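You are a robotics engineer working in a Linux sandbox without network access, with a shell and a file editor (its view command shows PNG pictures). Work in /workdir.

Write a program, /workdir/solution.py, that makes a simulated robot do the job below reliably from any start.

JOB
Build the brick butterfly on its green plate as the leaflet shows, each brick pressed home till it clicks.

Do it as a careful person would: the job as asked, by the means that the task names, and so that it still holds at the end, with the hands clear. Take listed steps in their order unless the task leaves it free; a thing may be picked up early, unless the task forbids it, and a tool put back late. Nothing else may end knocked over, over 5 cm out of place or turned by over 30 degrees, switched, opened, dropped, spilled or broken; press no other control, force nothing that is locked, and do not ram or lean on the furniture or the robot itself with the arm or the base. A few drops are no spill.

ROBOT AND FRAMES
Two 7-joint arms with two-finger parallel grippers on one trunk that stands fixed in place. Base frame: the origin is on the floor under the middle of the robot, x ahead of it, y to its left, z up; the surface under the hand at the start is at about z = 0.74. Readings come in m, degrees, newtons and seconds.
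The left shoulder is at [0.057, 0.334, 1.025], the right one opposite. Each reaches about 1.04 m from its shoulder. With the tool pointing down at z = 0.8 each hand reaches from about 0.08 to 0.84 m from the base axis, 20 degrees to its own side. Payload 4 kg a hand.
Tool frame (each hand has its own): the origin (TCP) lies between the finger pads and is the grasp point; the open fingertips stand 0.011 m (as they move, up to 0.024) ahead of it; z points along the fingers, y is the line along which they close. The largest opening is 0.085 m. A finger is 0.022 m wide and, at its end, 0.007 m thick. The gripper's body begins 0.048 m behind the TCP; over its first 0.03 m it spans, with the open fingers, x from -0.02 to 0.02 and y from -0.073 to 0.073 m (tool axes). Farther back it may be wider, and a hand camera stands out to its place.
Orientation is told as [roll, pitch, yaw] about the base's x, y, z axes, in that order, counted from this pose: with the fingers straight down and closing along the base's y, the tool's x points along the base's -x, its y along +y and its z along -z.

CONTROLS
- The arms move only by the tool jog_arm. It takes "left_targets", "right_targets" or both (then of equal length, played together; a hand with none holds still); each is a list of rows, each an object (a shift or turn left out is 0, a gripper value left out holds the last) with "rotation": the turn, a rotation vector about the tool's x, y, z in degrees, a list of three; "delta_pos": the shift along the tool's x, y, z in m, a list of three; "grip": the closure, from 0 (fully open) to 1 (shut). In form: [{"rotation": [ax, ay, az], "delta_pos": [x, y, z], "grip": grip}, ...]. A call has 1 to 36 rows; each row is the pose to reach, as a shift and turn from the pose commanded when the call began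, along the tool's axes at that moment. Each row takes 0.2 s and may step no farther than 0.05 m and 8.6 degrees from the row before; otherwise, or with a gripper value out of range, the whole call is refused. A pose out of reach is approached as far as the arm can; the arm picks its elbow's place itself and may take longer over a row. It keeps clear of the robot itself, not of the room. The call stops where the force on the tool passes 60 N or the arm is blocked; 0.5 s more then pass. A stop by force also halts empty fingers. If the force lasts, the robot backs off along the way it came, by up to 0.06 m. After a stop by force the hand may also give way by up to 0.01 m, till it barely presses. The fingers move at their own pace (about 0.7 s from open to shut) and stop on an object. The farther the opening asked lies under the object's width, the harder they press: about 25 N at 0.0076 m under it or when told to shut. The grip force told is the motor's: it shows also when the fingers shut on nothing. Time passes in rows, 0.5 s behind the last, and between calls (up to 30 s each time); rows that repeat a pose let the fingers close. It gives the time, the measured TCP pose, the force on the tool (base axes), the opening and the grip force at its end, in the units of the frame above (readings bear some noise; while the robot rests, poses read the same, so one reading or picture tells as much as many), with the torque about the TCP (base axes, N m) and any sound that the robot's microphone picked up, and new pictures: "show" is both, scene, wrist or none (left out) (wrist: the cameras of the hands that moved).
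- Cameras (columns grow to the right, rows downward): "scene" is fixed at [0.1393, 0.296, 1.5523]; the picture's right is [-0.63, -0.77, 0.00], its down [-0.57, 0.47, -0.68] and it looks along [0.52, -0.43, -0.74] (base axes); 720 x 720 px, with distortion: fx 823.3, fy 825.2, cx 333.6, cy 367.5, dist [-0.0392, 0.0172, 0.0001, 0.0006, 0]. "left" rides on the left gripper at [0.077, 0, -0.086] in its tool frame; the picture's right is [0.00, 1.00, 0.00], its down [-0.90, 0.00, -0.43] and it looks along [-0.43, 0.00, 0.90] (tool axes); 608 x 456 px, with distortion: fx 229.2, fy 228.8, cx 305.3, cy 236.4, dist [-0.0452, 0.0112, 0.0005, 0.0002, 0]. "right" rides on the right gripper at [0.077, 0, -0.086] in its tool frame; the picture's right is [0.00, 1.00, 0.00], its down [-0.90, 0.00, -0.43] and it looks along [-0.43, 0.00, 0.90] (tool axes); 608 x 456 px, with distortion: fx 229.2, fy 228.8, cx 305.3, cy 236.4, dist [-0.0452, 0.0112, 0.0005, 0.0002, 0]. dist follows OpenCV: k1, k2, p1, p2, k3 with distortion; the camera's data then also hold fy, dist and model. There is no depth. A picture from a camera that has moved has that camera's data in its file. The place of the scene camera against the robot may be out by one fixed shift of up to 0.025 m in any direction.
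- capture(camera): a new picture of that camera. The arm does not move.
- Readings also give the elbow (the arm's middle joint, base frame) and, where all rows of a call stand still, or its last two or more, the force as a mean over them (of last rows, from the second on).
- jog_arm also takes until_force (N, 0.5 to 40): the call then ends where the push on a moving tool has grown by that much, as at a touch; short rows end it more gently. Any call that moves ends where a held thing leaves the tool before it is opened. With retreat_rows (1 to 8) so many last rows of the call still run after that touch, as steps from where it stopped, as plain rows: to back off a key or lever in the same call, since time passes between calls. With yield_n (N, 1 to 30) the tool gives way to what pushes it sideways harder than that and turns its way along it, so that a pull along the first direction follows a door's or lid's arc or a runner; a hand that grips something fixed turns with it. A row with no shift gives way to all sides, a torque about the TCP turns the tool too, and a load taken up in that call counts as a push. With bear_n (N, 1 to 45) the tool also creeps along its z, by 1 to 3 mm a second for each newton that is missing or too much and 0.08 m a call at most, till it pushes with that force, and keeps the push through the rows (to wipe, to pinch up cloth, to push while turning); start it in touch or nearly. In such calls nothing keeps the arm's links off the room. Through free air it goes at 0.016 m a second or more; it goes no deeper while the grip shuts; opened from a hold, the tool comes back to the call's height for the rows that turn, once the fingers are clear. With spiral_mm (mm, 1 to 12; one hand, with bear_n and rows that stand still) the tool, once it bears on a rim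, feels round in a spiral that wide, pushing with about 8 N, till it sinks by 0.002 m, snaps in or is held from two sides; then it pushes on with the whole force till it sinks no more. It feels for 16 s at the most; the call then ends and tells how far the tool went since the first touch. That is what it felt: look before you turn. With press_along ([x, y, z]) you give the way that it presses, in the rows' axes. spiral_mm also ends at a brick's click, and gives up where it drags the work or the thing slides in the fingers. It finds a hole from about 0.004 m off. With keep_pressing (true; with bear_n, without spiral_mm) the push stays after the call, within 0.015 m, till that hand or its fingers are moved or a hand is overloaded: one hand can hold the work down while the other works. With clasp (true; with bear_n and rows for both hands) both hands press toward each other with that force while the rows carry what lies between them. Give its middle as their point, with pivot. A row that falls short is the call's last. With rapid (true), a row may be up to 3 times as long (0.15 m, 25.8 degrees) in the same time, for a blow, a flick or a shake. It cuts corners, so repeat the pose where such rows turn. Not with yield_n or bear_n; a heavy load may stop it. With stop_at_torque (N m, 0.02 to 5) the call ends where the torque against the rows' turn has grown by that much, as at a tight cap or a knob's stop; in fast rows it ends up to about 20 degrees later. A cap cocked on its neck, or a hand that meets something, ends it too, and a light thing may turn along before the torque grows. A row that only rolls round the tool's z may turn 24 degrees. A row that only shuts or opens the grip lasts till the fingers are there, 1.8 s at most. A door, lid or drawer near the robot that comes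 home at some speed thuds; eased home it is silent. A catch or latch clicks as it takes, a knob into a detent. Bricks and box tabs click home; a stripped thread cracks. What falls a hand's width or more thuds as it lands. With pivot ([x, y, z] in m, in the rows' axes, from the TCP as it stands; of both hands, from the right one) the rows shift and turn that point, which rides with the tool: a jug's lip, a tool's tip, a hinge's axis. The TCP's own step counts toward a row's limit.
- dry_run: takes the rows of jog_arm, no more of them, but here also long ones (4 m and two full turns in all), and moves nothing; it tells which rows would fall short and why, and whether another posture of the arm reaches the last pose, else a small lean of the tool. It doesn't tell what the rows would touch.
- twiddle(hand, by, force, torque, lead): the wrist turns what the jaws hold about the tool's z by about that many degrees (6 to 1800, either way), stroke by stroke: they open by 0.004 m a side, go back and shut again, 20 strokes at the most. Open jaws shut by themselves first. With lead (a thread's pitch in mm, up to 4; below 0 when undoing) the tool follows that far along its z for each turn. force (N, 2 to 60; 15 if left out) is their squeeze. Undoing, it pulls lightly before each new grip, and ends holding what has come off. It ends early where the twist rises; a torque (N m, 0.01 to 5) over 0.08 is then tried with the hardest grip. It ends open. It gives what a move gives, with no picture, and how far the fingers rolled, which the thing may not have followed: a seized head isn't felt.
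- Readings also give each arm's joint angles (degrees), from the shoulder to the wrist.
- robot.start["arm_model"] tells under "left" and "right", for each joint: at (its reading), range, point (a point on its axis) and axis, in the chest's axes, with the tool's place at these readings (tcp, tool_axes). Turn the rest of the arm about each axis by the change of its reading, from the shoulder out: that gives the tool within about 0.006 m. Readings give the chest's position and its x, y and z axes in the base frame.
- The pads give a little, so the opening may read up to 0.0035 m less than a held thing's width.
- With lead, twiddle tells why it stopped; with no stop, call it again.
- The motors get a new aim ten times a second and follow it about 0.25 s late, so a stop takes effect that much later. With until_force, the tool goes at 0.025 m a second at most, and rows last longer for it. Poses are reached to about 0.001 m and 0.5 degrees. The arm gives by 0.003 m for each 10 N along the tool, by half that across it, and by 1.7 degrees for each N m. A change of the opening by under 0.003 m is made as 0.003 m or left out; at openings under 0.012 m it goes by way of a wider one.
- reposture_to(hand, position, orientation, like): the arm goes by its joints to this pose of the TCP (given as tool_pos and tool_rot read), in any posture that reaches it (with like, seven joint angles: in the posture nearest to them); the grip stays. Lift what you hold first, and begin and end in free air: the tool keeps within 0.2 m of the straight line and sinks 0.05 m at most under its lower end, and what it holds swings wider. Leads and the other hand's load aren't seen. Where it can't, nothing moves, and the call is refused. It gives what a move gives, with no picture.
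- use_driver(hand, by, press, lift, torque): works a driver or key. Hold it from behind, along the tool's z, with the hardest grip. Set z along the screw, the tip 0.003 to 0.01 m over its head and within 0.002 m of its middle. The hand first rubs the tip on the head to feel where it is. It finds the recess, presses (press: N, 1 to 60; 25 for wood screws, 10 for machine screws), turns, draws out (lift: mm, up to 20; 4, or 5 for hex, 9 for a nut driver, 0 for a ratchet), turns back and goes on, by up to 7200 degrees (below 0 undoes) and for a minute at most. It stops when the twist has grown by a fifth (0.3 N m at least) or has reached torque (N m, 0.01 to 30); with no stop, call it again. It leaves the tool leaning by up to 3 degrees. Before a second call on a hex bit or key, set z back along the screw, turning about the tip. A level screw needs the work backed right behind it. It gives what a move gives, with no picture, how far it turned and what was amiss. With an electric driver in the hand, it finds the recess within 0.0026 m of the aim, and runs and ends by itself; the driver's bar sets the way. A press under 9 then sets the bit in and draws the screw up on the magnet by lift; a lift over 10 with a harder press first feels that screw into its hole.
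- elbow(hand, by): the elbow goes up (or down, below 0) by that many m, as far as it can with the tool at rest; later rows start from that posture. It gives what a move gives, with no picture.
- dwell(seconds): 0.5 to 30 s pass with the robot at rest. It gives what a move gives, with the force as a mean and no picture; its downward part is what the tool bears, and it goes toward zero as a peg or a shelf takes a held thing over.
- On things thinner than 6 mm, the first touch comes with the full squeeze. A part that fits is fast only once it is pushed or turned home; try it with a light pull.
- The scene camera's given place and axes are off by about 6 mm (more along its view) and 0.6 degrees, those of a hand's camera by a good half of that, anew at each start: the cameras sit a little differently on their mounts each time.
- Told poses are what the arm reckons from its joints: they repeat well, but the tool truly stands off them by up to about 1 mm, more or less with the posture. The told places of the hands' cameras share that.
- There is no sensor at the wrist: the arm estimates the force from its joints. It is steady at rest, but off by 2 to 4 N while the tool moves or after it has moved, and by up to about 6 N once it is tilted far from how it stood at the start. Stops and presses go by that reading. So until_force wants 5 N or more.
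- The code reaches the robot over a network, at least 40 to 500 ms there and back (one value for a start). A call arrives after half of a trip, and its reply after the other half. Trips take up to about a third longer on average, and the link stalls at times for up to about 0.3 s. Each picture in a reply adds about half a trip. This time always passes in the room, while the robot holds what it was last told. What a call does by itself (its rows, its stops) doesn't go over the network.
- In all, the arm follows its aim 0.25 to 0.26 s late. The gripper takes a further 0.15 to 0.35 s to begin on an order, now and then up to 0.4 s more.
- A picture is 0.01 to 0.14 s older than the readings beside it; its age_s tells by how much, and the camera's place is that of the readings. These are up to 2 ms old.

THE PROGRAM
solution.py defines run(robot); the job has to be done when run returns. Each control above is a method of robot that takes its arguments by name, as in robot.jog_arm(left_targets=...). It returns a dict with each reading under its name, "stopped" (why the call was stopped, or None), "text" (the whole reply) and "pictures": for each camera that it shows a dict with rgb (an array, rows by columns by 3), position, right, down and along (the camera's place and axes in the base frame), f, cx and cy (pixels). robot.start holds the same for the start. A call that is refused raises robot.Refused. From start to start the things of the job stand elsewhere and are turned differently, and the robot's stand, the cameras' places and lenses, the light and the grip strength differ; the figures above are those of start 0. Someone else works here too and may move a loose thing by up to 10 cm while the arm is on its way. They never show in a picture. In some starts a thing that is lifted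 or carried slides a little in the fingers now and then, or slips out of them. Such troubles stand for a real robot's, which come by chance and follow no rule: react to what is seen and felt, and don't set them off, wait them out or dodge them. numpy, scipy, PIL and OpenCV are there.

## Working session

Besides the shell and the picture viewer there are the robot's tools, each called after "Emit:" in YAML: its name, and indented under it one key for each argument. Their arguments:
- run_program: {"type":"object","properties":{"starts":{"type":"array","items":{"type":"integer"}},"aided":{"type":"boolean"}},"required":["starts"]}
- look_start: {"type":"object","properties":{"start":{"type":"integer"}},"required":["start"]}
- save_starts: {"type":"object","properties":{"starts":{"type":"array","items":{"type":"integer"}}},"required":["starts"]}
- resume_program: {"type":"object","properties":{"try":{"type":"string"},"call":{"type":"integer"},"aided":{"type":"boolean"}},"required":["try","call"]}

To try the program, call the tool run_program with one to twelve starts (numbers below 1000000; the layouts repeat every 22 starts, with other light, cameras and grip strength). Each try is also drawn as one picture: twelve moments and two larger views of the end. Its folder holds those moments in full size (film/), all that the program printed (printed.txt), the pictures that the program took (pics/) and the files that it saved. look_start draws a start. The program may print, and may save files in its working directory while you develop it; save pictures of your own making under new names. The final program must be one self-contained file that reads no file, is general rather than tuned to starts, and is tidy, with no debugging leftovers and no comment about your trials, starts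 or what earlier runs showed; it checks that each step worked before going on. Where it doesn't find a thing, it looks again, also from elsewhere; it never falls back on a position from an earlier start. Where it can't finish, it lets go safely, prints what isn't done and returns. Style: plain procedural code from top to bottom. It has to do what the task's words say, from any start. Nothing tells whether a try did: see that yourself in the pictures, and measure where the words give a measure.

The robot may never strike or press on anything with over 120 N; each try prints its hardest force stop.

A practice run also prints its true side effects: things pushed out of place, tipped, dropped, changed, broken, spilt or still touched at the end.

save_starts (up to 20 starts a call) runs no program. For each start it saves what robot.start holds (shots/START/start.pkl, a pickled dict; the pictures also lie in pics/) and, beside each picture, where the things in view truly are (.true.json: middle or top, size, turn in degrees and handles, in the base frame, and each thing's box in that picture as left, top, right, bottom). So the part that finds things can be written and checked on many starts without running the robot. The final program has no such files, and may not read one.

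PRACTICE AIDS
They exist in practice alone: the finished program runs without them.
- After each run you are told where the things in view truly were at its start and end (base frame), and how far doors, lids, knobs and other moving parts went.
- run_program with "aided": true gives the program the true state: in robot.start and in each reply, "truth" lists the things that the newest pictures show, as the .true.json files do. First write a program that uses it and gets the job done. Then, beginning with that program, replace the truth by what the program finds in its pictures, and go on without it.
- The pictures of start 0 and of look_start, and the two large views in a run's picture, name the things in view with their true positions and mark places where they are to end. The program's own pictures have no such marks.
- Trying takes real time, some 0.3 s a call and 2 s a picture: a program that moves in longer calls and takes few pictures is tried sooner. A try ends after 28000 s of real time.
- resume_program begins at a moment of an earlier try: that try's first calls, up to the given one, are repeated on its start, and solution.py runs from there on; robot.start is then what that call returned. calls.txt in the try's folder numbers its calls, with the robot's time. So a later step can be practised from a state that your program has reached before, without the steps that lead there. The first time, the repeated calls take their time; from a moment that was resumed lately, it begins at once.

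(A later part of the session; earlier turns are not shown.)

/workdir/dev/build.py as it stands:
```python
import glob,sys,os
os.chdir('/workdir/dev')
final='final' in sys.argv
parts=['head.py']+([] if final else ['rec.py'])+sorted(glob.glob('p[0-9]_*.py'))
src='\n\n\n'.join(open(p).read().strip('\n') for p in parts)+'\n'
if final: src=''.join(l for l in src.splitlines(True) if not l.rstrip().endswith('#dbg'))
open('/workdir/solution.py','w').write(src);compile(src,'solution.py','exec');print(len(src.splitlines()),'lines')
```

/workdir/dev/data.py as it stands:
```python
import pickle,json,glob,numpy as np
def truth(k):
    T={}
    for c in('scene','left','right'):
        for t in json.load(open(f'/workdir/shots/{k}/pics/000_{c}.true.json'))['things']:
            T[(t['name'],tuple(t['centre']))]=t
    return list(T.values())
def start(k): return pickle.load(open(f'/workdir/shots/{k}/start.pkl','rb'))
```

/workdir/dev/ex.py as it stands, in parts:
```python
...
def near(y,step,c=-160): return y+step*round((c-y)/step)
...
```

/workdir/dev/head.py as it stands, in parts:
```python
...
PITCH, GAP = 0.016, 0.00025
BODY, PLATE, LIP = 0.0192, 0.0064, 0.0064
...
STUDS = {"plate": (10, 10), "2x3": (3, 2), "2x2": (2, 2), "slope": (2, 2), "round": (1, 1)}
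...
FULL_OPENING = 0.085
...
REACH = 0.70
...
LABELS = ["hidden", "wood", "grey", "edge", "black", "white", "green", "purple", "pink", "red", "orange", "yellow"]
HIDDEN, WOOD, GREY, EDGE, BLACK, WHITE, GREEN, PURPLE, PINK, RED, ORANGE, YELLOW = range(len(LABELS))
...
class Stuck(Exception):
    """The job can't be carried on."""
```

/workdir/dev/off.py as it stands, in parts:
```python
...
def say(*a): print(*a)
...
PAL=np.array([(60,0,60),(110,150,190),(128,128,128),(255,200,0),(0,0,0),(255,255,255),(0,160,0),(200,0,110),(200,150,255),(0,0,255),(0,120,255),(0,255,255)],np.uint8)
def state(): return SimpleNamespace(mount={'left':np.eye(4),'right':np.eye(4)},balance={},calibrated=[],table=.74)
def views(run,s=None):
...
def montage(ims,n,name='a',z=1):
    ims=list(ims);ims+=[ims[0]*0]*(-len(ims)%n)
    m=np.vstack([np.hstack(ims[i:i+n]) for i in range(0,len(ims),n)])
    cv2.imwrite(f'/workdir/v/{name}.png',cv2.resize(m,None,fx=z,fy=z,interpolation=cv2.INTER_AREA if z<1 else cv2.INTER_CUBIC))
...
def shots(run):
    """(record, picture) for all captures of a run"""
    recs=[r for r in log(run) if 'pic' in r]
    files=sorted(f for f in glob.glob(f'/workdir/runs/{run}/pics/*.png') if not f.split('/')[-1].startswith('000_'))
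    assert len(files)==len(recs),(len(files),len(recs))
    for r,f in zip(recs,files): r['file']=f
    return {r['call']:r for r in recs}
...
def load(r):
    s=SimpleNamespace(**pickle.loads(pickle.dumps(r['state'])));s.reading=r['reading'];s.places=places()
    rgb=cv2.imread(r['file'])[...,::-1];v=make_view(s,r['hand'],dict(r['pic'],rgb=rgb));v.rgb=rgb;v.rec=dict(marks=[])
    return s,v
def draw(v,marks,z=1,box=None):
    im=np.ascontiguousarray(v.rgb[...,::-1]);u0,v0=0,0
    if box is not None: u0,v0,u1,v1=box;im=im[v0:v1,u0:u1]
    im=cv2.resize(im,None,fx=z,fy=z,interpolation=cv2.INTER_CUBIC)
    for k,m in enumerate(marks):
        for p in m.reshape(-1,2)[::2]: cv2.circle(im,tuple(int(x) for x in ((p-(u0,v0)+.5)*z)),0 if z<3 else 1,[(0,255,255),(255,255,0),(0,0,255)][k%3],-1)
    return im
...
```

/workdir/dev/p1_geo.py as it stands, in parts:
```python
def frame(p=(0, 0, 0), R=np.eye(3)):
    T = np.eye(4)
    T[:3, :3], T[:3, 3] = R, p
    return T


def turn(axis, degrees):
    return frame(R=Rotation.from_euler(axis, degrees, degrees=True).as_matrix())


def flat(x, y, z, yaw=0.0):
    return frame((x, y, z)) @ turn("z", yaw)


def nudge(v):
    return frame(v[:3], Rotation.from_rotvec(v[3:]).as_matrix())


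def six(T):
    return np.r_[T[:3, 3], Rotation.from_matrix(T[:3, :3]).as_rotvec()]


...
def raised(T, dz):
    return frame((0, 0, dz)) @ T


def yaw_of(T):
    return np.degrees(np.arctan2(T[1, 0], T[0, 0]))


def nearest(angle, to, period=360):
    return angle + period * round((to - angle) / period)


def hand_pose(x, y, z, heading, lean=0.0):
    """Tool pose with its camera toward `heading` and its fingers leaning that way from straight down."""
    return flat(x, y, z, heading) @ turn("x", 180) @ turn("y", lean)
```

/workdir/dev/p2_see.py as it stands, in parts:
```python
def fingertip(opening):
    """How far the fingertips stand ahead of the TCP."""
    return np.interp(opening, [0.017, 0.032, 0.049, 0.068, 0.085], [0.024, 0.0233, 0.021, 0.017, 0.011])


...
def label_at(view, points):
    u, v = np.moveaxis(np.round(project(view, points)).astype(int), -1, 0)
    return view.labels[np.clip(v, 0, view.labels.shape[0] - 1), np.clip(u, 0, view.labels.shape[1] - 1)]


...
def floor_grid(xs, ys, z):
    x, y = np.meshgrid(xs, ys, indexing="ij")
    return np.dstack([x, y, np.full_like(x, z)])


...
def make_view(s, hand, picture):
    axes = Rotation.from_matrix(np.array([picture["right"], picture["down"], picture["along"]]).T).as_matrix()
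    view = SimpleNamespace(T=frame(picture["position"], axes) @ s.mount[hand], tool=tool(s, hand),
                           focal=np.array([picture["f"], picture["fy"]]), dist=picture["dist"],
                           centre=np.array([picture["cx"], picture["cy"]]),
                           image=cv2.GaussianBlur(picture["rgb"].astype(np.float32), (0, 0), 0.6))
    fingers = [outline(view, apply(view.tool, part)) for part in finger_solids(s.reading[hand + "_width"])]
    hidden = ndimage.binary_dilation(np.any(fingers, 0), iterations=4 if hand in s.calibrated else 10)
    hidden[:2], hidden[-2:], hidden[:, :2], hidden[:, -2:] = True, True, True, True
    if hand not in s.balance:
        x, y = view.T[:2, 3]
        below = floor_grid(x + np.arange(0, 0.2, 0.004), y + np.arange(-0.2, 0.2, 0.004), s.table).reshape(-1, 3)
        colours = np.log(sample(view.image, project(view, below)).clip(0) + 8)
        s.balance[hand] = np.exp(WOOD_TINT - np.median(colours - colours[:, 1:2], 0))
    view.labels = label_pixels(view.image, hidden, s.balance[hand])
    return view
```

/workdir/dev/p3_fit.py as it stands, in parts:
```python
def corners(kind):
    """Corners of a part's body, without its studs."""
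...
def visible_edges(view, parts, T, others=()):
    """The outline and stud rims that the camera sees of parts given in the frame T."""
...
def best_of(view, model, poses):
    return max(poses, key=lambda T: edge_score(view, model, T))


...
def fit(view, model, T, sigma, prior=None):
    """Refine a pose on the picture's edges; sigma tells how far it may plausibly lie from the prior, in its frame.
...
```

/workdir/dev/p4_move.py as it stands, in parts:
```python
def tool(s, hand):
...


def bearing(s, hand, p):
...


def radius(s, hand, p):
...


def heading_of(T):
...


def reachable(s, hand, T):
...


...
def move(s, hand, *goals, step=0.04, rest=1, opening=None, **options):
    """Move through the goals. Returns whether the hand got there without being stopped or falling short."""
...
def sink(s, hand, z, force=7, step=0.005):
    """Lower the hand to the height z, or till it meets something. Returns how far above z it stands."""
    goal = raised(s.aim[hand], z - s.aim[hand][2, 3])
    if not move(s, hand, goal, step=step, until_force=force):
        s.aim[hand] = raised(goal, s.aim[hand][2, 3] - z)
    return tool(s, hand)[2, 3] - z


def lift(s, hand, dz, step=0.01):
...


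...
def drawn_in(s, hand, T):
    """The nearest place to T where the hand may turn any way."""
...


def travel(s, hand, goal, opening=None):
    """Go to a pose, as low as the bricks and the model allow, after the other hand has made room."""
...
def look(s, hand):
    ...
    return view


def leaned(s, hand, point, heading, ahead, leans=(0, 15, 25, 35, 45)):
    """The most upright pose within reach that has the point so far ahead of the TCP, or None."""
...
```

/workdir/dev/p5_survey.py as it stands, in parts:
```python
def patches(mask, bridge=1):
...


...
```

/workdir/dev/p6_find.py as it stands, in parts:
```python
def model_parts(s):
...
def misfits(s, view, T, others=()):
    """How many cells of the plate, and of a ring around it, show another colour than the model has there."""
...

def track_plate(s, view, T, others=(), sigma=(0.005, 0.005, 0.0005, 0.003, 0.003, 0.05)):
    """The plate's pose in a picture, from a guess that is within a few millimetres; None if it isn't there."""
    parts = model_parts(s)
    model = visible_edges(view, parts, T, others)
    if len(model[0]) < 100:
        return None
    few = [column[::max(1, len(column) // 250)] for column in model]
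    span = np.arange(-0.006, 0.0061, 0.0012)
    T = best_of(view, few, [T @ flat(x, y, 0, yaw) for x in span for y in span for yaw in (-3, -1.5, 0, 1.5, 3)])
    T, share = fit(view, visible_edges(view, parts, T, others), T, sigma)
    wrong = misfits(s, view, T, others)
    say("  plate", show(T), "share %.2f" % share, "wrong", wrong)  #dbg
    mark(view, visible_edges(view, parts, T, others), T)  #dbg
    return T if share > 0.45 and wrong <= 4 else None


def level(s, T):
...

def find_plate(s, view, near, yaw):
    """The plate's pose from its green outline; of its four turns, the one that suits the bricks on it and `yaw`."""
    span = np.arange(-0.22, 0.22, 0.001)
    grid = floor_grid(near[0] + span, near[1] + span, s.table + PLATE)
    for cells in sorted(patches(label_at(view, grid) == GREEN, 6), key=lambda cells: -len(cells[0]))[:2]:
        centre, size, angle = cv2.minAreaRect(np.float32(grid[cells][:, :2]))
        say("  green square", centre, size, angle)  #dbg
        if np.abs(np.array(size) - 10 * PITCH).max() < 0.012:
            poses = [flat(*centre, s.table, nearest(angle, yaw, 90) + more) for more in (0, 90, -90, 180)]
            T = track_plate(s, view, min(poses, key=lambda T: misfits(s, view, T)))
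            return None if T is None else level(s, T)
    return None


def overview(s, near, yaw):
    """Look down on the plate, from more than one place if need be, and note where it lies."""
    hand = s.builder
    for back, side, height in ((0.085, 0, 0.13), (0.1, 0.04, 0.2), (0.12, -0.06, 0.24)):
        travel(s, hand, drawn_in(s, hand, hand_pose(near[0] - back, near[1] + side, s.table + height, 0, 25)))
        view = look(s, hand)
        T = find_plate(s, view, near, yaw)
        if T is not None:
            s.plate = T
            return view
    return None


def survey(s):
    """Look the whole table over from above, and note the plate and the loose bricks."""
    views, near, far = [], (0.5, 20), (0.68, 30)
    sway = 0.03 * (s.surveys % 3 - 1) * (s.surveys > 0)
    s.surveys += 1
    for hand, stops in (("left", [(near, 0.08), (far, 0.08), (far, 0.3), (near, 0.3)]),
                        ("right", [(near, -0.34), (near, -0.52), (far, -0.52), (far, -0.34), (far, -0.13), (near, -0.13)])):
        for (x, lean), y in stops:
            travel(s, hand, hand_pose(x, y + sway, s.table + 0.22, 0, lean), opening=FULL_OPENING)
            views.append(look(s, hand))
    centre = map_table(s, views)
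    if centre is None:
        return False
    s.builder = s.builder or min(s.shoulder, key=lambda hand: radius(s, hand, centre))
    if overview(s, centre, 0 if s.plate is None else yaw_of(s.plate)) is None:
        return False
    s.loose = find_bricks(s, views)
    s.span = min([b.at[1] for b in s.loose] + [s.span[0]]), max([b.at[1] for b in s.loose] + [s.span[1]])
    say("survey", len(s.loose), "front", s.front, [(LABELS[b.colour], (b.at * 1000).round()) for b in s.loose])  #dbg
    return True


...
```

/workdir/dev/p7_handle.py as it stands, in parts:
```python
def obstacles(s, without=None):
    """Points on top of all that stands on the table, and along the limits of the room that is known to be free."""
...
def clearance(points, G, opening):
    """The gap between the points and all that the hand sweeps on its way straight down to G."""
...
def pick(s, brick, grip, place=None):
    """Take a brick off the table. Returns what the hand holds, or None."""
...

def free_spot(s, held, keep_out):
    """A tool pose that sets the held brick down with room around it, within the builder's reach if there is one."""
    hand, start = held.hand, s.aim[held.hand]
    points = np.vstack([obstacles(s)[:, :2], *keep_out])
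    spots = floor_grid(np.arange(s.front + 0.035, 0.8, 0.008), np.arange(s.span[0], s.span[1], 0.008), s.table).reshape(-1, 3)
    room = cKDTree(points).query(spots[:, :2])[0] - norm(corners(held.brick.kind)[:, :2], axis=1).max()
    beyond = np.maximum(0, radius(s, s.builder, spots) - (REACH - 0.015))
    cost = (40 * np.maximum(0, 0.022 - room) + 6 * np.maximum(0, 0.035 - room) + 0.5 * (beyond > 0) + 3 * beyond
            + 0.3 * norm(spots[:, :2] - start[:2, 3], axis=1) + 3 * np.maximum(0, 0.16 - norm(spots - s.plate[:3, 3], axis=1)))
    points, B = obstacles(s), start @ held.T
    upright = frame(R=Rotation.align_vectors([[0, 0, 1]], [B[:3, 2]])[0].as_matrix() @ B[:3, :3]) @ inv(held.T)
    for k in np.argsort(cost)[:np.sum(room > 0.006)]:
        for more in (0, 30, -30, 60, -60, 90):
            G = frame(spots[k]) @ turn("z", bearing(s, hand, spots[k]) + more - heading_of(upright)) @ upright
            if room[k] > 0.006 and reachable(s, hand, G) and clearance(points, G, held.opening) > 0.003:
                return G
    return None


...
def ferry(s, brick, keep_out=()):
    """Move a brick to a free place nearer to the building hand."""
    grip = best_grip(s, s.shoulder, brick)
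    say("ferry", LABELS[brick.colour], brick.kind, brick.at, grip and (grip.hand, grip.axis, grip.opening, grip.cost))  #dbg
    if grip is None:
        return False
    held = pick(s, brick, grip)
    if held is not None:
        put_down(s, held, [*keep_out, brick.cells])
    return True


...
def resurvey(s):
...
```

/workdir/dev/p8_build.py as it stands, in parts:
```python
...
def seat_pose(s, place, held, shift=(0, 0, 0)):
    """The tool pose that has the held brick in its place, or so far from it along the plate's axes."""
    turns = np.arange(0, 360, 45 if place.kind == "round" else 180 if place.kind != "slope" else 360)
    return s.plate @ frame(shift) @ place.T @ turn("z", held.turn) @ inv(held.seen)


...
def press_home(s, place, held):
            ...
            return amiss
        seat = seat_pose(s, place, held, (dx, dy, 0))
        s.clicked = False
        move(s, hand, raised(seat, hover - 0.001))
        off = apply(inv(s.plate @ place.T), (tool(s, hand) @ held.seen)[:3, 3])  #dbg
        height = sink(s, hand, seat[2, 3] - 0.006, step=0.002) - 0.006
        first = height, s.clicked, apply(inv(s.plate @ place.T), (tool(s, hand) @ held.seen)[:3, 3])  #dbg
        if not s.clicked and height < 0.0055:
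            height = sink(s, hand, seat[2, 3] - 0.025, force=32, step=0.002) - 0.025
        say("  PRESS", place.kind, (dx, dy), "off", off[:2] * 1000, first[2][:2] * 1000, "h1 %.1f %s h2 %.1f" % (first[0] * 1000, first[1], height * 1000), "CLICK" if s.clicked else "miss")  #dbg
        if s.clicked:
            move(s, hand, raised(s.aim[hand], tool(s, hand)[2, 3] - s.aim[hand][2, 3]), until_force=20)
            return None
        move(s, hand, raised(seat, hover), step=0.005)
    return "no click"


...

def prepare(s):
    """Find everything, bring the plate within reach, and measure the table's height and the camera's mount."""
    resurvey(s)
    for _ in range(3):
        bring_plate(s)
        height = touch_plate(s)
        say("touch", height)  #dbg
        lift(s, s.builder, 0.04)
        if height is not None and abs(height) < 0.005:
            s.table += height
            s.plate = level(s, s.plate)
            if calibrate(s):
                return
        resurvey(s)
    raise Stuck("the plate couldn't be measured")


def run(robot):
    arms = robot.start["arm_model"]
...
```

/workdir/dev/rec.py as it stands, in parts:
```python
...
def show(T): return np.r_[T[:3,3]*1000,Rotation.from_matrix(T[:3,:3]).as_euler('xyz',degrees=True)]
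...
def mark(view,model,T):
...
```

```bash
cd /workdir && python - <<'E'
def sub(p,a,b):
    s=open(p).read();assert s.count(a)==1,(p,a,s.count(a));open(p,'w').write(s.replace(a,b))
def between(p,a,b,new):
    s=open(p).read();i=s.index(a);j=s.index(b,i) if b else len(s);open(p,'w').write(s[:i]+new+s[j:])
open('dev/ed.py','w').write('''def sub(p,a,b):
    p='/workdir/dev/'+p;s=open(p).read();assert s.count(a)==1,(p,a,s.count(a));open(p,'w').write(s.replace(a,b))
def func(p,name,new):
    """replace top-level function `name` by new text"""
    import re
    p='/workdir/dev/'+p;s=open(p).read();i=s.index('def '+name+'(')
    m=re.search(r'\\n\\n\\n(?=\\S)',s[i:]);j=i+m.start() if m else len(s.rstrip('\\n'))
    out=s[:i]+new.strip('\\n')+s[j:] if new else s[:i]+s[j:].lstrip('\\n')
    open(p,'w').write(out)
''')
E
cd dev && python - <<'E'
from ed import *
sub('p2_see.py','''tool=tool(s, hand),
''','''tool=tool(s, hand),
                           calibrated=hand in s.calibrated,
''')
sub('p2_see.py','iterations=4 if hand in s.calibrated else 10','iterations=4 if view.calibrated else 10')
func('p6_find.py','track_plate','''
def track_plate(s, view, T, others=()):
    """The plate's pose in a picture, from a guess that is within a few millimetres; None if it isn't there."""
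    parts = model_parts(s)
    model = visible_edges(view, parts, T, others)
    if len(model[0]) < 100:
        return None
    few = [column[::max(1, len(column) // 250)] for column in model]
    span, sigma = np.arange(-0.006, 0.0061, 0.0012), (0.005, 0.005, 0.0005, 0.003, 0.003, 0.05)
    T = best_of(view, few, [T @ flat(x, y, 0, yaw) for x in span for y in span for yaw in (-3, -1.5, 0, 1.5, 3)])
    if not view.calibrated:
        T = best_of(view, few, [frame(k * (T - view.T)[:3, 3]) @ T for k in np.arange(-0.07, 0.071, 0.005)])
        sigma = (0.01, 0.01, 0.01, 0.02, 0.02, 0.05)
    T, share = fit(view, visible_edges(view, parts, T, others), T, sigma)
    wrong = misfits(s, view, T, others)
    say("  plate", show(T), "share %.2f" % share, "wrong", wrong)  #dbg
    mark(view, visible_edges(view, parts, T, others), T)  #dbg
    return T if share > 0.45 and wrong <= 4 else None
''')
func('p6_find.py','find_plate','''
def find_plate(s, view, near, yaw, others=()):
    """The plate's pose from its green outline; of its four turns, the one that suits the bricks on it and `yaw`."""
    span, side = np.arange(-0.22, 0.22, 0.001), 10 * PITCH
    grid = floor_grid(near[0] + span, near[1] + span, s.table + PLATE)
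    green = ndimage.binary_opening(label_at(view, grid) == GREEN)
    pieces = sorted((np.float32(grid[cells][:, :2]) for cells in patches(green, 2) if len(cells[0]) > 40), key=len)[::-1]
    for points in pieces[:3]:
        for piece in pieces:
            if max(cv2.minAreaRect(np.vstack([points, piece]))[1]) < 1.08 * side:
                points = np.vstack([points, piece])
        centre, size, angle = cv2.minAreaRect(points)
        if min(size) < 0.6 * side:
            continue
        xs, ys = ([0] if length > 0.95 * side else np.array([0, -0.5, 0.5]) * (side - length) for length in size)
        poses = [flat(*centre, s.table, angle) @ flat(x, y, 0, nearest(angle, yaw, 90) - angle + more)
                 for more in (0, 90, -90, 180) for x in xs for y in ys]
        T = track_plate(s, view, min(poses, key=lambda T: misfits(s, view, T, others)), others)
        if T is not None:
            return T
    return None
''')
sub('p6_find.py','''            s.plate = T
            return view''','''            s.plate = level(s, T)
            return view''')
func('p6_find.py','calibrate','''
def calibrate(s, hand):
    """Find how a hand's camera really sits on its mount. The building hand looks at the plate from several sides;
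    the other one compares what it sees with what the building hand saw."""
    ahead, sights = bearing(s, hand, s.plate[:3, 3]), []
    if hand == s.builder:
        stands = [(-0.02, 0.03, 0.11, 90), (-0.06, -0.03, 0.1, 0), (-0.02, 0.03, 0.09, 0), (-0.02, -0.03, 0.11, -90)]
        poses = [drawn_in(s, hand, flat(*s.plate[:3, 3], ahead) @ hand_pose(*stand)) for stand in stands]
    else:
        poses = [leaned(s, hand, s.plate[:3, 3], ahead, away, (25, 35, 45, 55)) for away in (0.14, 0.18, 0.22, 0.26)]
        poses = [T for T in poses if T is not None][:1]
    for pose in poses:
        travel(s, hand, pose, opening=FULL_OPENING)
        view = look(s, hand)
        T = find_plate(s, view, s.plate[:2, 3], yaw_of(s.plate))
        if T is None:
            return False
        sights.append((view.T, inv(view.T) @ T))
    free = hand == s.builder

    def errors(x):
        plate = inv(s.plate @ flat(x[6], x[7], 0, x[8])) if free else inv(s.plate)
        misses = [six(plate @ camera @ nudge(x[:6]) @ seen) * np.repeat([1000, 200], 3) for camera, seen in sights]
        return np.r_[np.ravel(misses), x[:3] * 50, x[3:6] * 30]

    x = least_squares(errors, np.zeros(9), x_scale=[0.001] * 8 + [1]).x
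    say("calibration", hand, x[:3] * 1000, np.degrees(x[3:6]), "worst", np.abs(errors(x)).max())  #dbg
    if np.abs(errors(x)).max() > 1.5:
        return False
    s.mount[hand], s.plate = nudge(x[:6]), s.plate @ flat(x[6], x[7], 0, x[8])
    s.calibrated.append(hand)
    return True
''')
func('p7_handle.py','free_spot','''
def free_spots(s, size, near, keep_out=()):
    """Places on the table with room for a thing of that radius; first come roomy ones within the builder's reach."""
    spots = floor_grid(np.arange(s.front + 0.035, 0.8, 0.008), np.arange(*s.span, 0.008), s.table).reshape(-1, 3)
    room = cKDTree(np.vstack([obstacles(s)[:, :2], *keep_out])).query(spots[:, :2])[0] - size
    beyond = np.maximum(0, radius(s, s.builder, spots) - (REACH - 0.015))
    cost = (40 * np.maximum(0, 0.022 - room) + 6 * np.maximum(0, 0.035 - room) + 0.5 * (beyond > 0) + 3 * beyond
            + 0.3 * norm(spots[:, :2] - near, axis=1) + 3 * np.maximum(0, 0.16 - norm(spots - s.plate[:3, 3], axis=1)))
    return [spots[k] for k in np.argsort(cost) if room[k] > 0.006]


def resting_pose(s, held, keep_out):
    """A tool pose that sets the held brick down upright, with room around it."""
    hand, points, B = held.hand, obstacles(s), s.aim[held.hand] @ held.T
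    upright = frame(R=Rotation.align_vectors([[0, 0, 1]], [B[:3, 2]])[0].as_matrix() @ B[:3, :3]) @ inv(held.T)
    for spot in free_spots(s, norm(corners(held.brick.kind)[:, :2], axis=1).max(), B[:2, 3], keep_out):
        for more in (0, 30, -30, 60, -60, 90):
            G = frame(spot) @ turn("z", bearing(s, hand, spot) + more - heading_of(upright)) @ upright
            if reachable(s, hand, G) and clearance(points, G, held.opening) > 0.003:
                return G
    return None
''')
sub('p7_handle.py','free_spot(s, held, keep_out)\n    if','resting_pose(s, held, keep_out)\n    if')
sub('p7_handle.py','''    if grip is None:
        return False
    held = pick(s, brick, grip)
''','''    if grip is None:
        return False
    if grip.hand not in s.calibrated and not calibrate(s, grip.hand):
        s.stale = True
        return True
    held = pick(s, brick, grip)
''')
func('p8_build.py','prepare','''
def prepare(s):
    """Find everything, and measure the table's height and the camera's mount."""
    for _ in range(3):
        resurvey(s)
        hand, spot = s.builder, free_spots(s, 0.02, s.plate[:2, 3])[0]
        touch = hand_pose(*spot + (0, 0, fingertip(0)), bearing(s, hand, spot))
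        travel(s, hand, raised(touch, 0.02), opening=0)
        height = sink(s, hand, touch[2, 3] - 0.01, step=0.002) - 0.01
        say("touch", height)  #dbg
        lift(s, hand, 0.04)
        if abs(height) < 0.005:
            s.table += height
            s.plate = level(s, s.plate)
            if calibrate(s, hand):
                return
    raise Stuck("the table and the plate couldn't be measured")
''')
sub('p4_move.py','''    goal = raised(s.aim[hand], z - s.aim[hand][2, 3])
    if not move(s, hand, goal, step=step, until_force=force):
        s.aim[hand] = raised(goal, s.aim[hand][2, 3] - z)
''','''    move(s, hand, raised(s.aim[hand], z - s.aim[hand][2, 3]), step=step, until_force=force)
''')
sub('p8_build.py','''    turns = np.arange(0, 360, 45 if place.kind == "round" else 180 if place.kind != "slope" else 360)
''','')
sub('p8_build.py','''force=32, step=0.002) - 0.025
''','''force=10 + 3.7 * np.prod(STUDS[place.kind]), step=0.002) - 0.025
''')
sub('p8_build.py','''            move(s, hand, raised(s.aim[hand], tool(s, hand)[2, 3] - s.aim[hand][2, 3]), until_force=20)
''','''            move(s, hand, raised(seat, tool(s, hand)[2, 3] - seat[2, 3] + 0.0005), until_force=12)
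''')
sub('p8_build.py','place.kind, (dx, dy), "off"','place.kind, np.array([dx, dy]) * 1000, "off"')
sub('p6_find.py','''[(LABELS[b.colour], (b.at * 1000).round()) for b in s.loose])''','''*["%s %d,%d" % (LABELS[b.colour], *b.at * 1000) for b in s.loose])''')
E
python build.py; python - <<'E'
from off import *
for run,calls in (('014_start3',[264,266,268]),('014_start14',[26,31,60])):
    sh=shots(run)
    for c in calls:
        s,v=load(sh[c]);print(run,c);find_plate(s,v,(.69,-.25),5)
E
```

```text
1194 lines
014_start3 264
  plate [ 699.26 -269.87  740.37   -0.12    0.3     5.57] share 0.83 wrong 0
014_start3 266
  plate [ 699.21 -269.8   740.36    0.06    0.22    5.62] share 0.77 wrong 2
014_start3 268
  plate [ 699.28 -269.71  740.26   -0.16    0.23    5.67] share 0.65 wrong 0
014_start14 26
  plate [ 656.87 -210.67  735.02    0.17    0.09   33.18] share 0.98 wrong 0
014_start14 31
  plate [ 646.3  -207.23  739.6    -2.49    1.51   30.39] share 0.25 wrong 0
014_start14 60
  plate [ 651.   -207.91  732.94    0.38   -0.23   33.3 ] share 0.95 wrong 0
```

```bash
cd /workdir/dev && python - <<'E'
from off import *
sh=shots('014_start14')
s,v=load(sh[31]);find_plate(s,v,(.66,-.21),33)
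span=np.arange(-0.22,0.22,0.001);grid=floor_grid(.66+span,-.21+span,.7464);L=label_at(v,grid)
g=ndimage.binary_opening(L==GREEN)
for c in patches(g,2): 
    if len(c[0])>40: print(len(c[0]),cv2.minAreaRect(np.float32(grid[c][:,:2])))
montage([draw(v,v.rec['marks']),PAL[v.labels]],2)
E
```

```text
  plate [ 646.3  -207.23  739.6    -2.49    1.51   30.39] share 0.25 wrong 0
17992 ((0.6464591026306152, -0.19858446717262268), (0.15432435274124146, 0.14292863011360168), 33.17849349975586)
```

View /workdir/v/a.png

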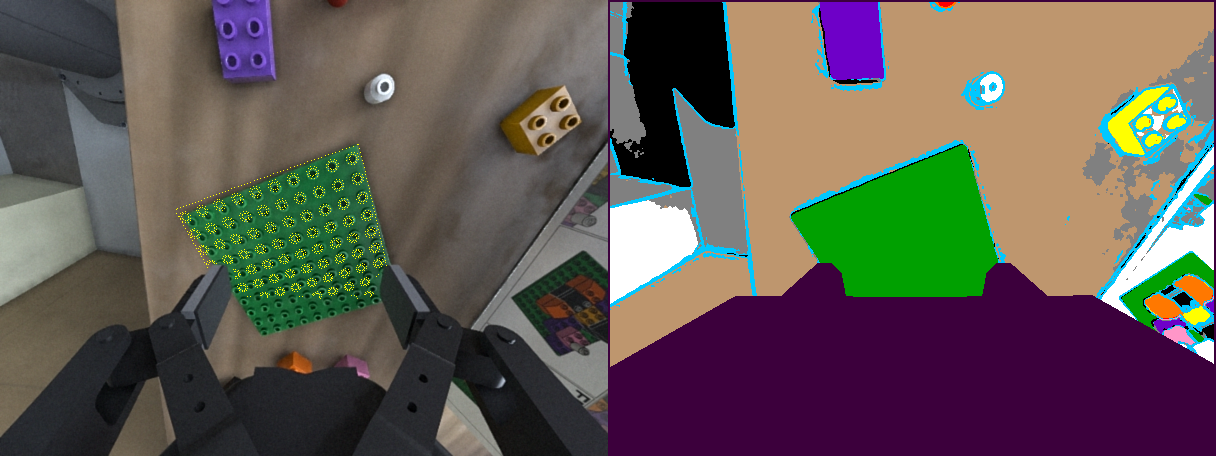

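```bash
cd /workdir/dev && python - <<'E'
from ed import *
sub('p6_find.py','''    span, sigma = np.arange(-0.006, 0.0061, 0.0012), (0.005, 0.005, 0.0005, 0.003, 0.003, 0.05)
    T = best_of(view, few, [T @ flat(x, y, 0, yaw) for x in span for y in span for yaw in (-3, -1.5, 0, 1.5, 3)])
    if not view.calibrated:
        T = best_of(view, few, [frame(k * (T - view.T)[:3, 3]) @ T for k in np.arange(-0.07, 0.071, 0.005)])
        sigma = (0.01, 0.01, 0.01, 0.02, 0.02, 0.05)
''','''    if view.calibrated:
        guesses, sigma = [T @ turn("z", yaw) for yaw in (-3, -1.5, 0, 1.5, 3)], (0.005, 0.005, 0.0005, 0.003, 0.003, 0.05)
    else:
        guesses = [frame(k * (T - view.T)[:3, 3]) @ T for k in np.arange(-0.06, 0.061, 0.015)]
        sigma = (0.01, 0.01, 0.01, 0.02, 0.02, 0.05)
    span = np.arange(-0.006, 0.0061, 0.0012)
    T = best_of(view, few, [guess @ frame((x, y, 0)) for guess in guesses for x in span for y in span])
''')
sub('p6_find.py','''        poses = [flat(*centre, s.table, angle) @ flat(x, y, 0, nearest(angle, yaw, 90) - angle + more)
                 for more in (0, 90, -90, 180) for x in xs for y in ys]
        T = track_plate(s, view, min(poses, key=lambda T: misfits(s, view, T, others)), others)
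        if T is not None:
            return T
''','''        poses = [flat(*centre, s.table, angle) @ flat(x, y, 0, nearest(angle, yaw, 90) - angle + more)
                 for more in (0, 90, -90, 180) for x in xs for y in ys]
        for guess in sorted(poses, key=lambda T: misfits(s, view, T, others))[:len(xs) * len(ys)]:
            T = track_plate(s, view, guess, others)
            if T is not None:
                return T
''')
sub('p6_find.py','[0] if length > 0.95 * side else np.array([0, -0.5, 0.5]) * (side - length)','[0] if length > 0.95 * side else np.array([-0.5, 0.5]) * (side - length)')
E
python build.py; python - <<'E'
from off import *
import time
for run,calls in (('014_start3',[264,266,268]),('014_start14',[26,31,60,90])):
    sh=shots(run)
    for c in calls:
        s,v=load(sh[c]);t=time.time();find_plate(s,v,(.69,-.25),5);print(run,c,time.time()-t)
E
```

```text
1197 lines
  plate [ 699.26 -269.87  740.37   -0.12    0.3     5.57] share 0.83 wrong 0
014_start3 264 0.594886302947998
  plate [ 699.21 -269.8   740.36    0.06    0.22    5.62] share 0.77 wrong 2
014_start3 266 0.5474317073822021
  plate [ 699.28 -269.71  740.26   -0.16    0.23    5.67] share 0.65 wrong 0
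014_start3 268 0.5401926040649414
  plate [ 656.87 -210.67  735.02    0.17    0.09   33.18] share 0.98 wrong 0
014_start14 26 0.8187458515167236
  plate [ 650.82 -208.32  732.84    0.29   -0.22   33.28] share 0.94 wrong 0
014_start14 31 0.6171941757202148
  plate [ 651.   -207.91  732.93    0.38   -0.22   33.3 ] share 0.96 wrong 0
014_start14 60 0.5015268325805664
  plate [ 650.79 -207.92  732.82    0.4    -0.21   33.27] share 0.95 wrong 0
014_start14 90 0.5247471332550049
```

Emit:
run_program:
  starts: [3,14]

```text
start 3: the program ran to its end; ended at 931 s after 480 calls; force stops 0; side effects: none; picture: runs/015_start3/film.png
truly, at the start (base frame, m): green base plate middle [0.703, -0.27, 0.745], turned -86.0 degrees; black two-by-three brick middle [0.751, 0.077, 0.752], turned -114.0 degrees; black two-by-three brick middle [0.565, -0.22, 0.752], turned 148.0 degrees; purple two-by-three brick middle [0.682, 0.006, 0.752], turned 156.0 degrees; purple two-by-three brick middle [0.658, 0.073, 0.752], turned -103.0 degrees; orange two-by-two brick middle [0.743, -0.613, 0.752], turned 53.0 degrees; orange two-by-two brick middle [0.649, -0.61, 0.752], turned 105.0 degrees; purple two-by-three brick middle [0.568, -0.496, 0.752], turned -155.0 degrees; purple two-by-three brick middle [0.542, -0.03, 0.752], turned -126.0 degrees; orange two-by-two sloped brick middle [0.61, -0.432, 0.752], turned 89.0 degrees; orange two-by-two sloped brick middle [0.712, 0.221, 0.752], turned -134.0 degrees; pink two-by-two brick middle [0.586, -0.594, 0.752], turned -50.0 degrees; pink two-by-two brick middle [0.661, -0.05, 0.752], turned 92.0 degrees; black two-by-two sloped brick middle [0.558, -0.338, 0.752], turned -17.0 degrees; yellow two-by-two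 brick middle [0.678, -0.545, 0.752], turned 51.0 degrees; black two-by-two brick middle [0.632, 0.175, 0.752], turned -162.0 degrees
truly, at the end (base frame, m): green base plate middle [0.564, -0.329, 0.745], turned -3.0 degrees; black two-by-three brick middle [0.562, -0.353, 0.758], turned -93.0 degrees; black two-by-three brick middle [0.565, -0.305, 0.758], turned -93.0 degrees; purple two-by-three brick middle [0.51, -0.278, 0.758], turned 177.0 degrees; purple two-by-three brick middle [0.622, -0.283, 0.758], turned 177.0 degrees; orange two-by-two brick middle [0.594, -0.362, 0.758], turned 87.0 degrees; orange two-by-two brick middle [0.53, -0.359, 0.758], turned -93.0 degrees; purple two-by-three brick middle [0.524, -0.311, 0.758], turned -3.0 degrees; purple two-by-three brick middle [0.604, -0.315, 0.758], turned 177.0 degrees; orange two-by-two sloped brick middle [0.53, -0.359, 0.777], turned 177.0 degrees; orange two-by-two sloped brick middle [0.594, -0.362, 0.777], turned -3.0 degrees; pink two-by-two brick middle [0.517, -0.294, 0.777], turned 87.0 degrees; pink two-by-two brick middle [0.613, -0.299, 0.777], turned 177.0 degrees; black two-by-two sloped brick middle [0.562, -0.361, 0.778], turned -93.0 degrees; yellow two-by-two brick middle [0.678, -0.545, 0.752], turned 51.0 degrees; black two-by-two brick middle [0.632, 0.175, 0.752], turned -162.0 degrees
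Not done: 8 bricks are still missing, because the plate or a brick can't be found.

start 14: the program ran to its end; ended at 1366 s after 649 calls; force stops 0; side effects: none; picture: runs/015_start14/film.png
truly, at the start (base frame, m): green base plate middle [0.651, -0.212, 0.745], turned 33.0 degrees; black two-by-three brick middle [0.642, 0.257, 0.752], turned -164.0 degrees; black two-by-three brick middle [0.605, -0.444, 0.752], turned 63.0 degrees; purple two-by-three brick middle [0.639, 0.131, 0.752], turned 153.0 degrees; purple two-by-three brick middle [0.568, 0.159, 0.752], turned 107.0 degrees; orange two-by-two brick middle [0.801, -0.514, 0.752], turned -63.0 degrees; orange two-by-two brick middle [0.675, -0.369, 0.752], turned -33.0 degrees; purple two-by-three brick middle [0.652, -0.668, 0.752], turned -95.0 degrees; purple two-by-three brick middle [0.585, -0.053, 0.752], turned -76.0 degrees; orange two-by-two sloped brick middle [0.873, -0.453, 0.752], turned 160.0 degrees; orange two-by-two sloped brick middle [0.838, 0.175, 0.752], turned 66.0 degrees; pink two-by-two brick middle [0.747, -0.36, 0.752], turned 71.0 degrees; pink two-by-two brick middle [0.516, 0.069, 0.752], turned -176.0 degrees; black two-by-two sloped brick middle [0.667, -0.598, 0.752], turned 7.0 degrees; yellow two-by-two brick middle [0.801, -0.057, 0.752], turned 149.0 degrees; black two-by-two brick middle [0.721, 0.196, 0.752], turned 5.0 degrees
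truly, at the end (base frame, m): green base plate middle [0.643, -0.211, 0.745], turned 34.0 degrees; black two-by-three brick middle [0.623, -0.224, 0.758], turned -146.0 degrees; black two-by-three brick middle [0.663, -0.197, 0.758], turned 34.0 degrees; purple two-by-three brick middle [0.714, -0.231, 0.758], turned 124.0 degrees; purple two-by-three brick middle [0.652, -0.137, 0.758], turned 124.0 degrees; orange two-by-two brick middle [0.634, -0.255, 0.758], turned -146.0 degrees; orange two-by-two brick middle [0.598, -0.202, 0.758], turned -56.0 degrees; purple two-by-three brick middle [0.678, -0.235, 0.758], turned 124.0 degrees; purple two-by-three brick middle [0.634, -0.168, 0.758], turned 124.0 degrees; orange two-by-two sloped brick middle [0.598, -0.202, 0.777], turned 124.0 degrees; orange two-by-two sloped brick middle [0.838, 0.175, 0.752], turned 66.0 degrees; pink two-by-two brick middle [0.747, -0.36, 0.752], turned 71.0 degrees; pink two-by-two brick middle [0.516, 0.069, 0.752], turned -176.0 degrees; black two-by-two sloped brick middle [0.667, -0.598, 0.752], turned 7.0 degrees; yellow two-by-two brick middle [0.801, -0.057, 0.752], turned 149.0 degrees; black two-by-two brick middle [0.721, 0.196, 0.752], turned 5.0 degrees
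Not done: 11 bricks are still missing, because no brick for it could be picked up.
```

```bash
cd /workdir && grep -E "=====|PRESS|result|calib|touch|bring|!" runs/015_start3/out.txt | cut -c1-170; awk '/===== 12/{f=1} f' runs/015_start3/out.txt | cut -c1-200 | head -50
```

```text
[28 t59] touch -0.0004000000000000583
[37 t79] calibration right [-2.1   2.14  1.59] [-0.06  0.05  0.1 ] worst 0.6786334648213606
[37 t79] ===== 0 black 2x3
[55 t113]   PRESS 2x3 [0. 0.] off [0.24 0.23] [-0.01 -0.29] h1 3.0 False h2 -0.0 CLICK
[56 t115] result None
[60 t121] ===== 1 black 2x3
[92 t195]   PRESS 2x3 [0. 0.] off [-0.23 -0.05] [-0.1   0.15] h1 1.7 False h2 -1.3 CLICK
[93 t196] result None
[97 t202] ===== 2 purple 2x3
[113 t233]   PRESS 2x3 [0. 0.] off [-0.03  0.31] [-0.19 -0.43] h1 3.5 False h2 -0.1 CLICK
[114 t234] result None
[118 t242] ===== 3 purple 2x3
[134 t275]   PRESS 2x3 [0. 0.] off [-0.28  0.09] [ 0.72 -1.11] h1 3.3 False h2 -0.1 CLICK
[135 t277] result None
[139 t286] ===== 4 orange 2x2
[157 t320]   PRESS 2x2 [0. 0.] off [-0.35 -0.5 ] [-0.32 -0.8 ] h1 4.1 False h2 3.1 miss
[163 t329]   PRESS 2x2 [0. 0.] off [0.01 0.45] [-0.09 -0.04] h1 2.7 False h2 -0.5 CLICK
[164 t330] result None
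[168 t338] ===== 5 orange 2x2
[194 t386]   PRESS 2x2 [0. 0.] off [0.24 0.11] [-0.13 -0.56] h1 2.8 False h2 -0.3 CLICK
[195 t387] result None
[199 t395] ===== 6 purple 2x3
[225 t445]   PRESS 2x3 [0. 0.] off [-0.17 -0.44] [ 0.09 -0.88] h1 3.4 False h2 0.2 CLICK
[226 t446] result None
[230 t453] ===== 7 purple 2x3
[256 t506]   PRESS 2x3 [0. 0.] off [ 0.08 -0.31] [-0.04 -0.95] h1 3.3 False h2 -0.2 CLICK
[257 t507] result None
[261 t514] ===== 8 orange slope
[275 t540]   PRESS slope [0. 0.] off [-0.01  0.3 ] [-0.25  0.02] h1 3.4 False h2 0.3 CLICK
[276 t541] result None
[280 t548] ===== 9 orange slope
[308 t610]   PRESS slope [0. 0.] off [-0.27  0.22] [0.15 0.43] h1 3.1 False h2 0.2 CLICK
[309 t611] result None
[313 t619] ===== 10 pink 2x2
[329 t649]   PRESS 2x2 [0. 0.] off [-0.48  0.3 ] [-0.03  0.16] h1 2.7 False h2 0.0 CLICK
[330 t650] result None
[334 t656] ===== 11 pink 2x2
[378 t739]   PRESS 2x2 [0. 0.] off [0.3 0.3] [0.5  0.09] h1 2.8 False h2 0.0 CLICK
[379 t740] result None
[383 t746] ===== 12 black slope
[399 t781]   PRESS slope [0. 0.] off [ 0.39 -0.  ] [ 0.52 -0.16] h1 2.9 False h2 0.1 miss
[402 t784] result moved
[383 t746] ===== 12 black slope
[385 t750]   identify black | slope [ 558.3 -337.6  739.1  -16.7] sc 6.8 cov 6.9 sh 0.98 st [26 31] | 2x2 [ 558.3 -337.6  739.1   73.2] sc 4.7 cov 6.7 sh 0.68 st [ 0 26  0 31]
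[387 t755]   identify black | slope [ 558.4 -337.6  739.4  -16.9] sc 7.3 cov 9.1 sh 0.96 st [33 30] | 2x2 [ 558.2 -337.7  738.7   73.4] sc 5.1 cov 9.0 sh 0.62 st [ 2 33  0 29]
[390 t761]   pick right studs [ 550.74 -335.26  783.1   180.      0.     73.12] short -0.2 width 0.0092 32.1
[393 t769]   held free [0.06 0.24 0.24] [-0.09 -0.01  0.02] 0.89 firm [ 0.16  8.09 43.28] [-0.01  0.   -0.04] 0.89
[393 t769]   plate [ 696.34 -271.07  739.53    0.16    0.07    6.25] share 0.86 wrong 4
[396 t772]   held free [-0.45 -0.56 -0.04] [0.07 0.08 0.14] 0.94 firm [-0.56  7.54 43.3 ] [ 0.05  0.   -0.1 ] 0.94
[396 t772]   plate [ 696.58 -270.83  739.76    0.17    0.04    6.25] share 0.85 wrong 4
[399 t781]   PRESS slope [0. 0.] off [ 0.39 -0.  ] [ 0.52 -0.16] h1 2.9 False h2 0.1 miss
[402 t784]   held free [-0.41  1.09  2.27] [-0.32  0.06  0.1 ] 0.82 firm [-0.05  7.52 43.28] [ 0.05  0.03 -0.15] 0.53
[402 t784]   plate [ 695.48 -267.36  738.73    0.28    0.18    5.21] share 0.26 wrong 17
[402 t784] result moved
[405 t790]   plate [ 678.19 -278.59  739.82    0.07    0.15    1.26] share 0.23 wrong 46
[407 t794]   plate [ 679.63 -234.19  740.05   -0.01    0.12   85.96] share 0.24 wrong 62
[409 t797]   plate [ 669.55 -341.71  740.      0.04    0.04   86.49] share 0.25 wrong 79
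[411 t802]   put down [ 562.07 -352.11  780.62  179.94   -0.32   -2.86] short 29.7
```

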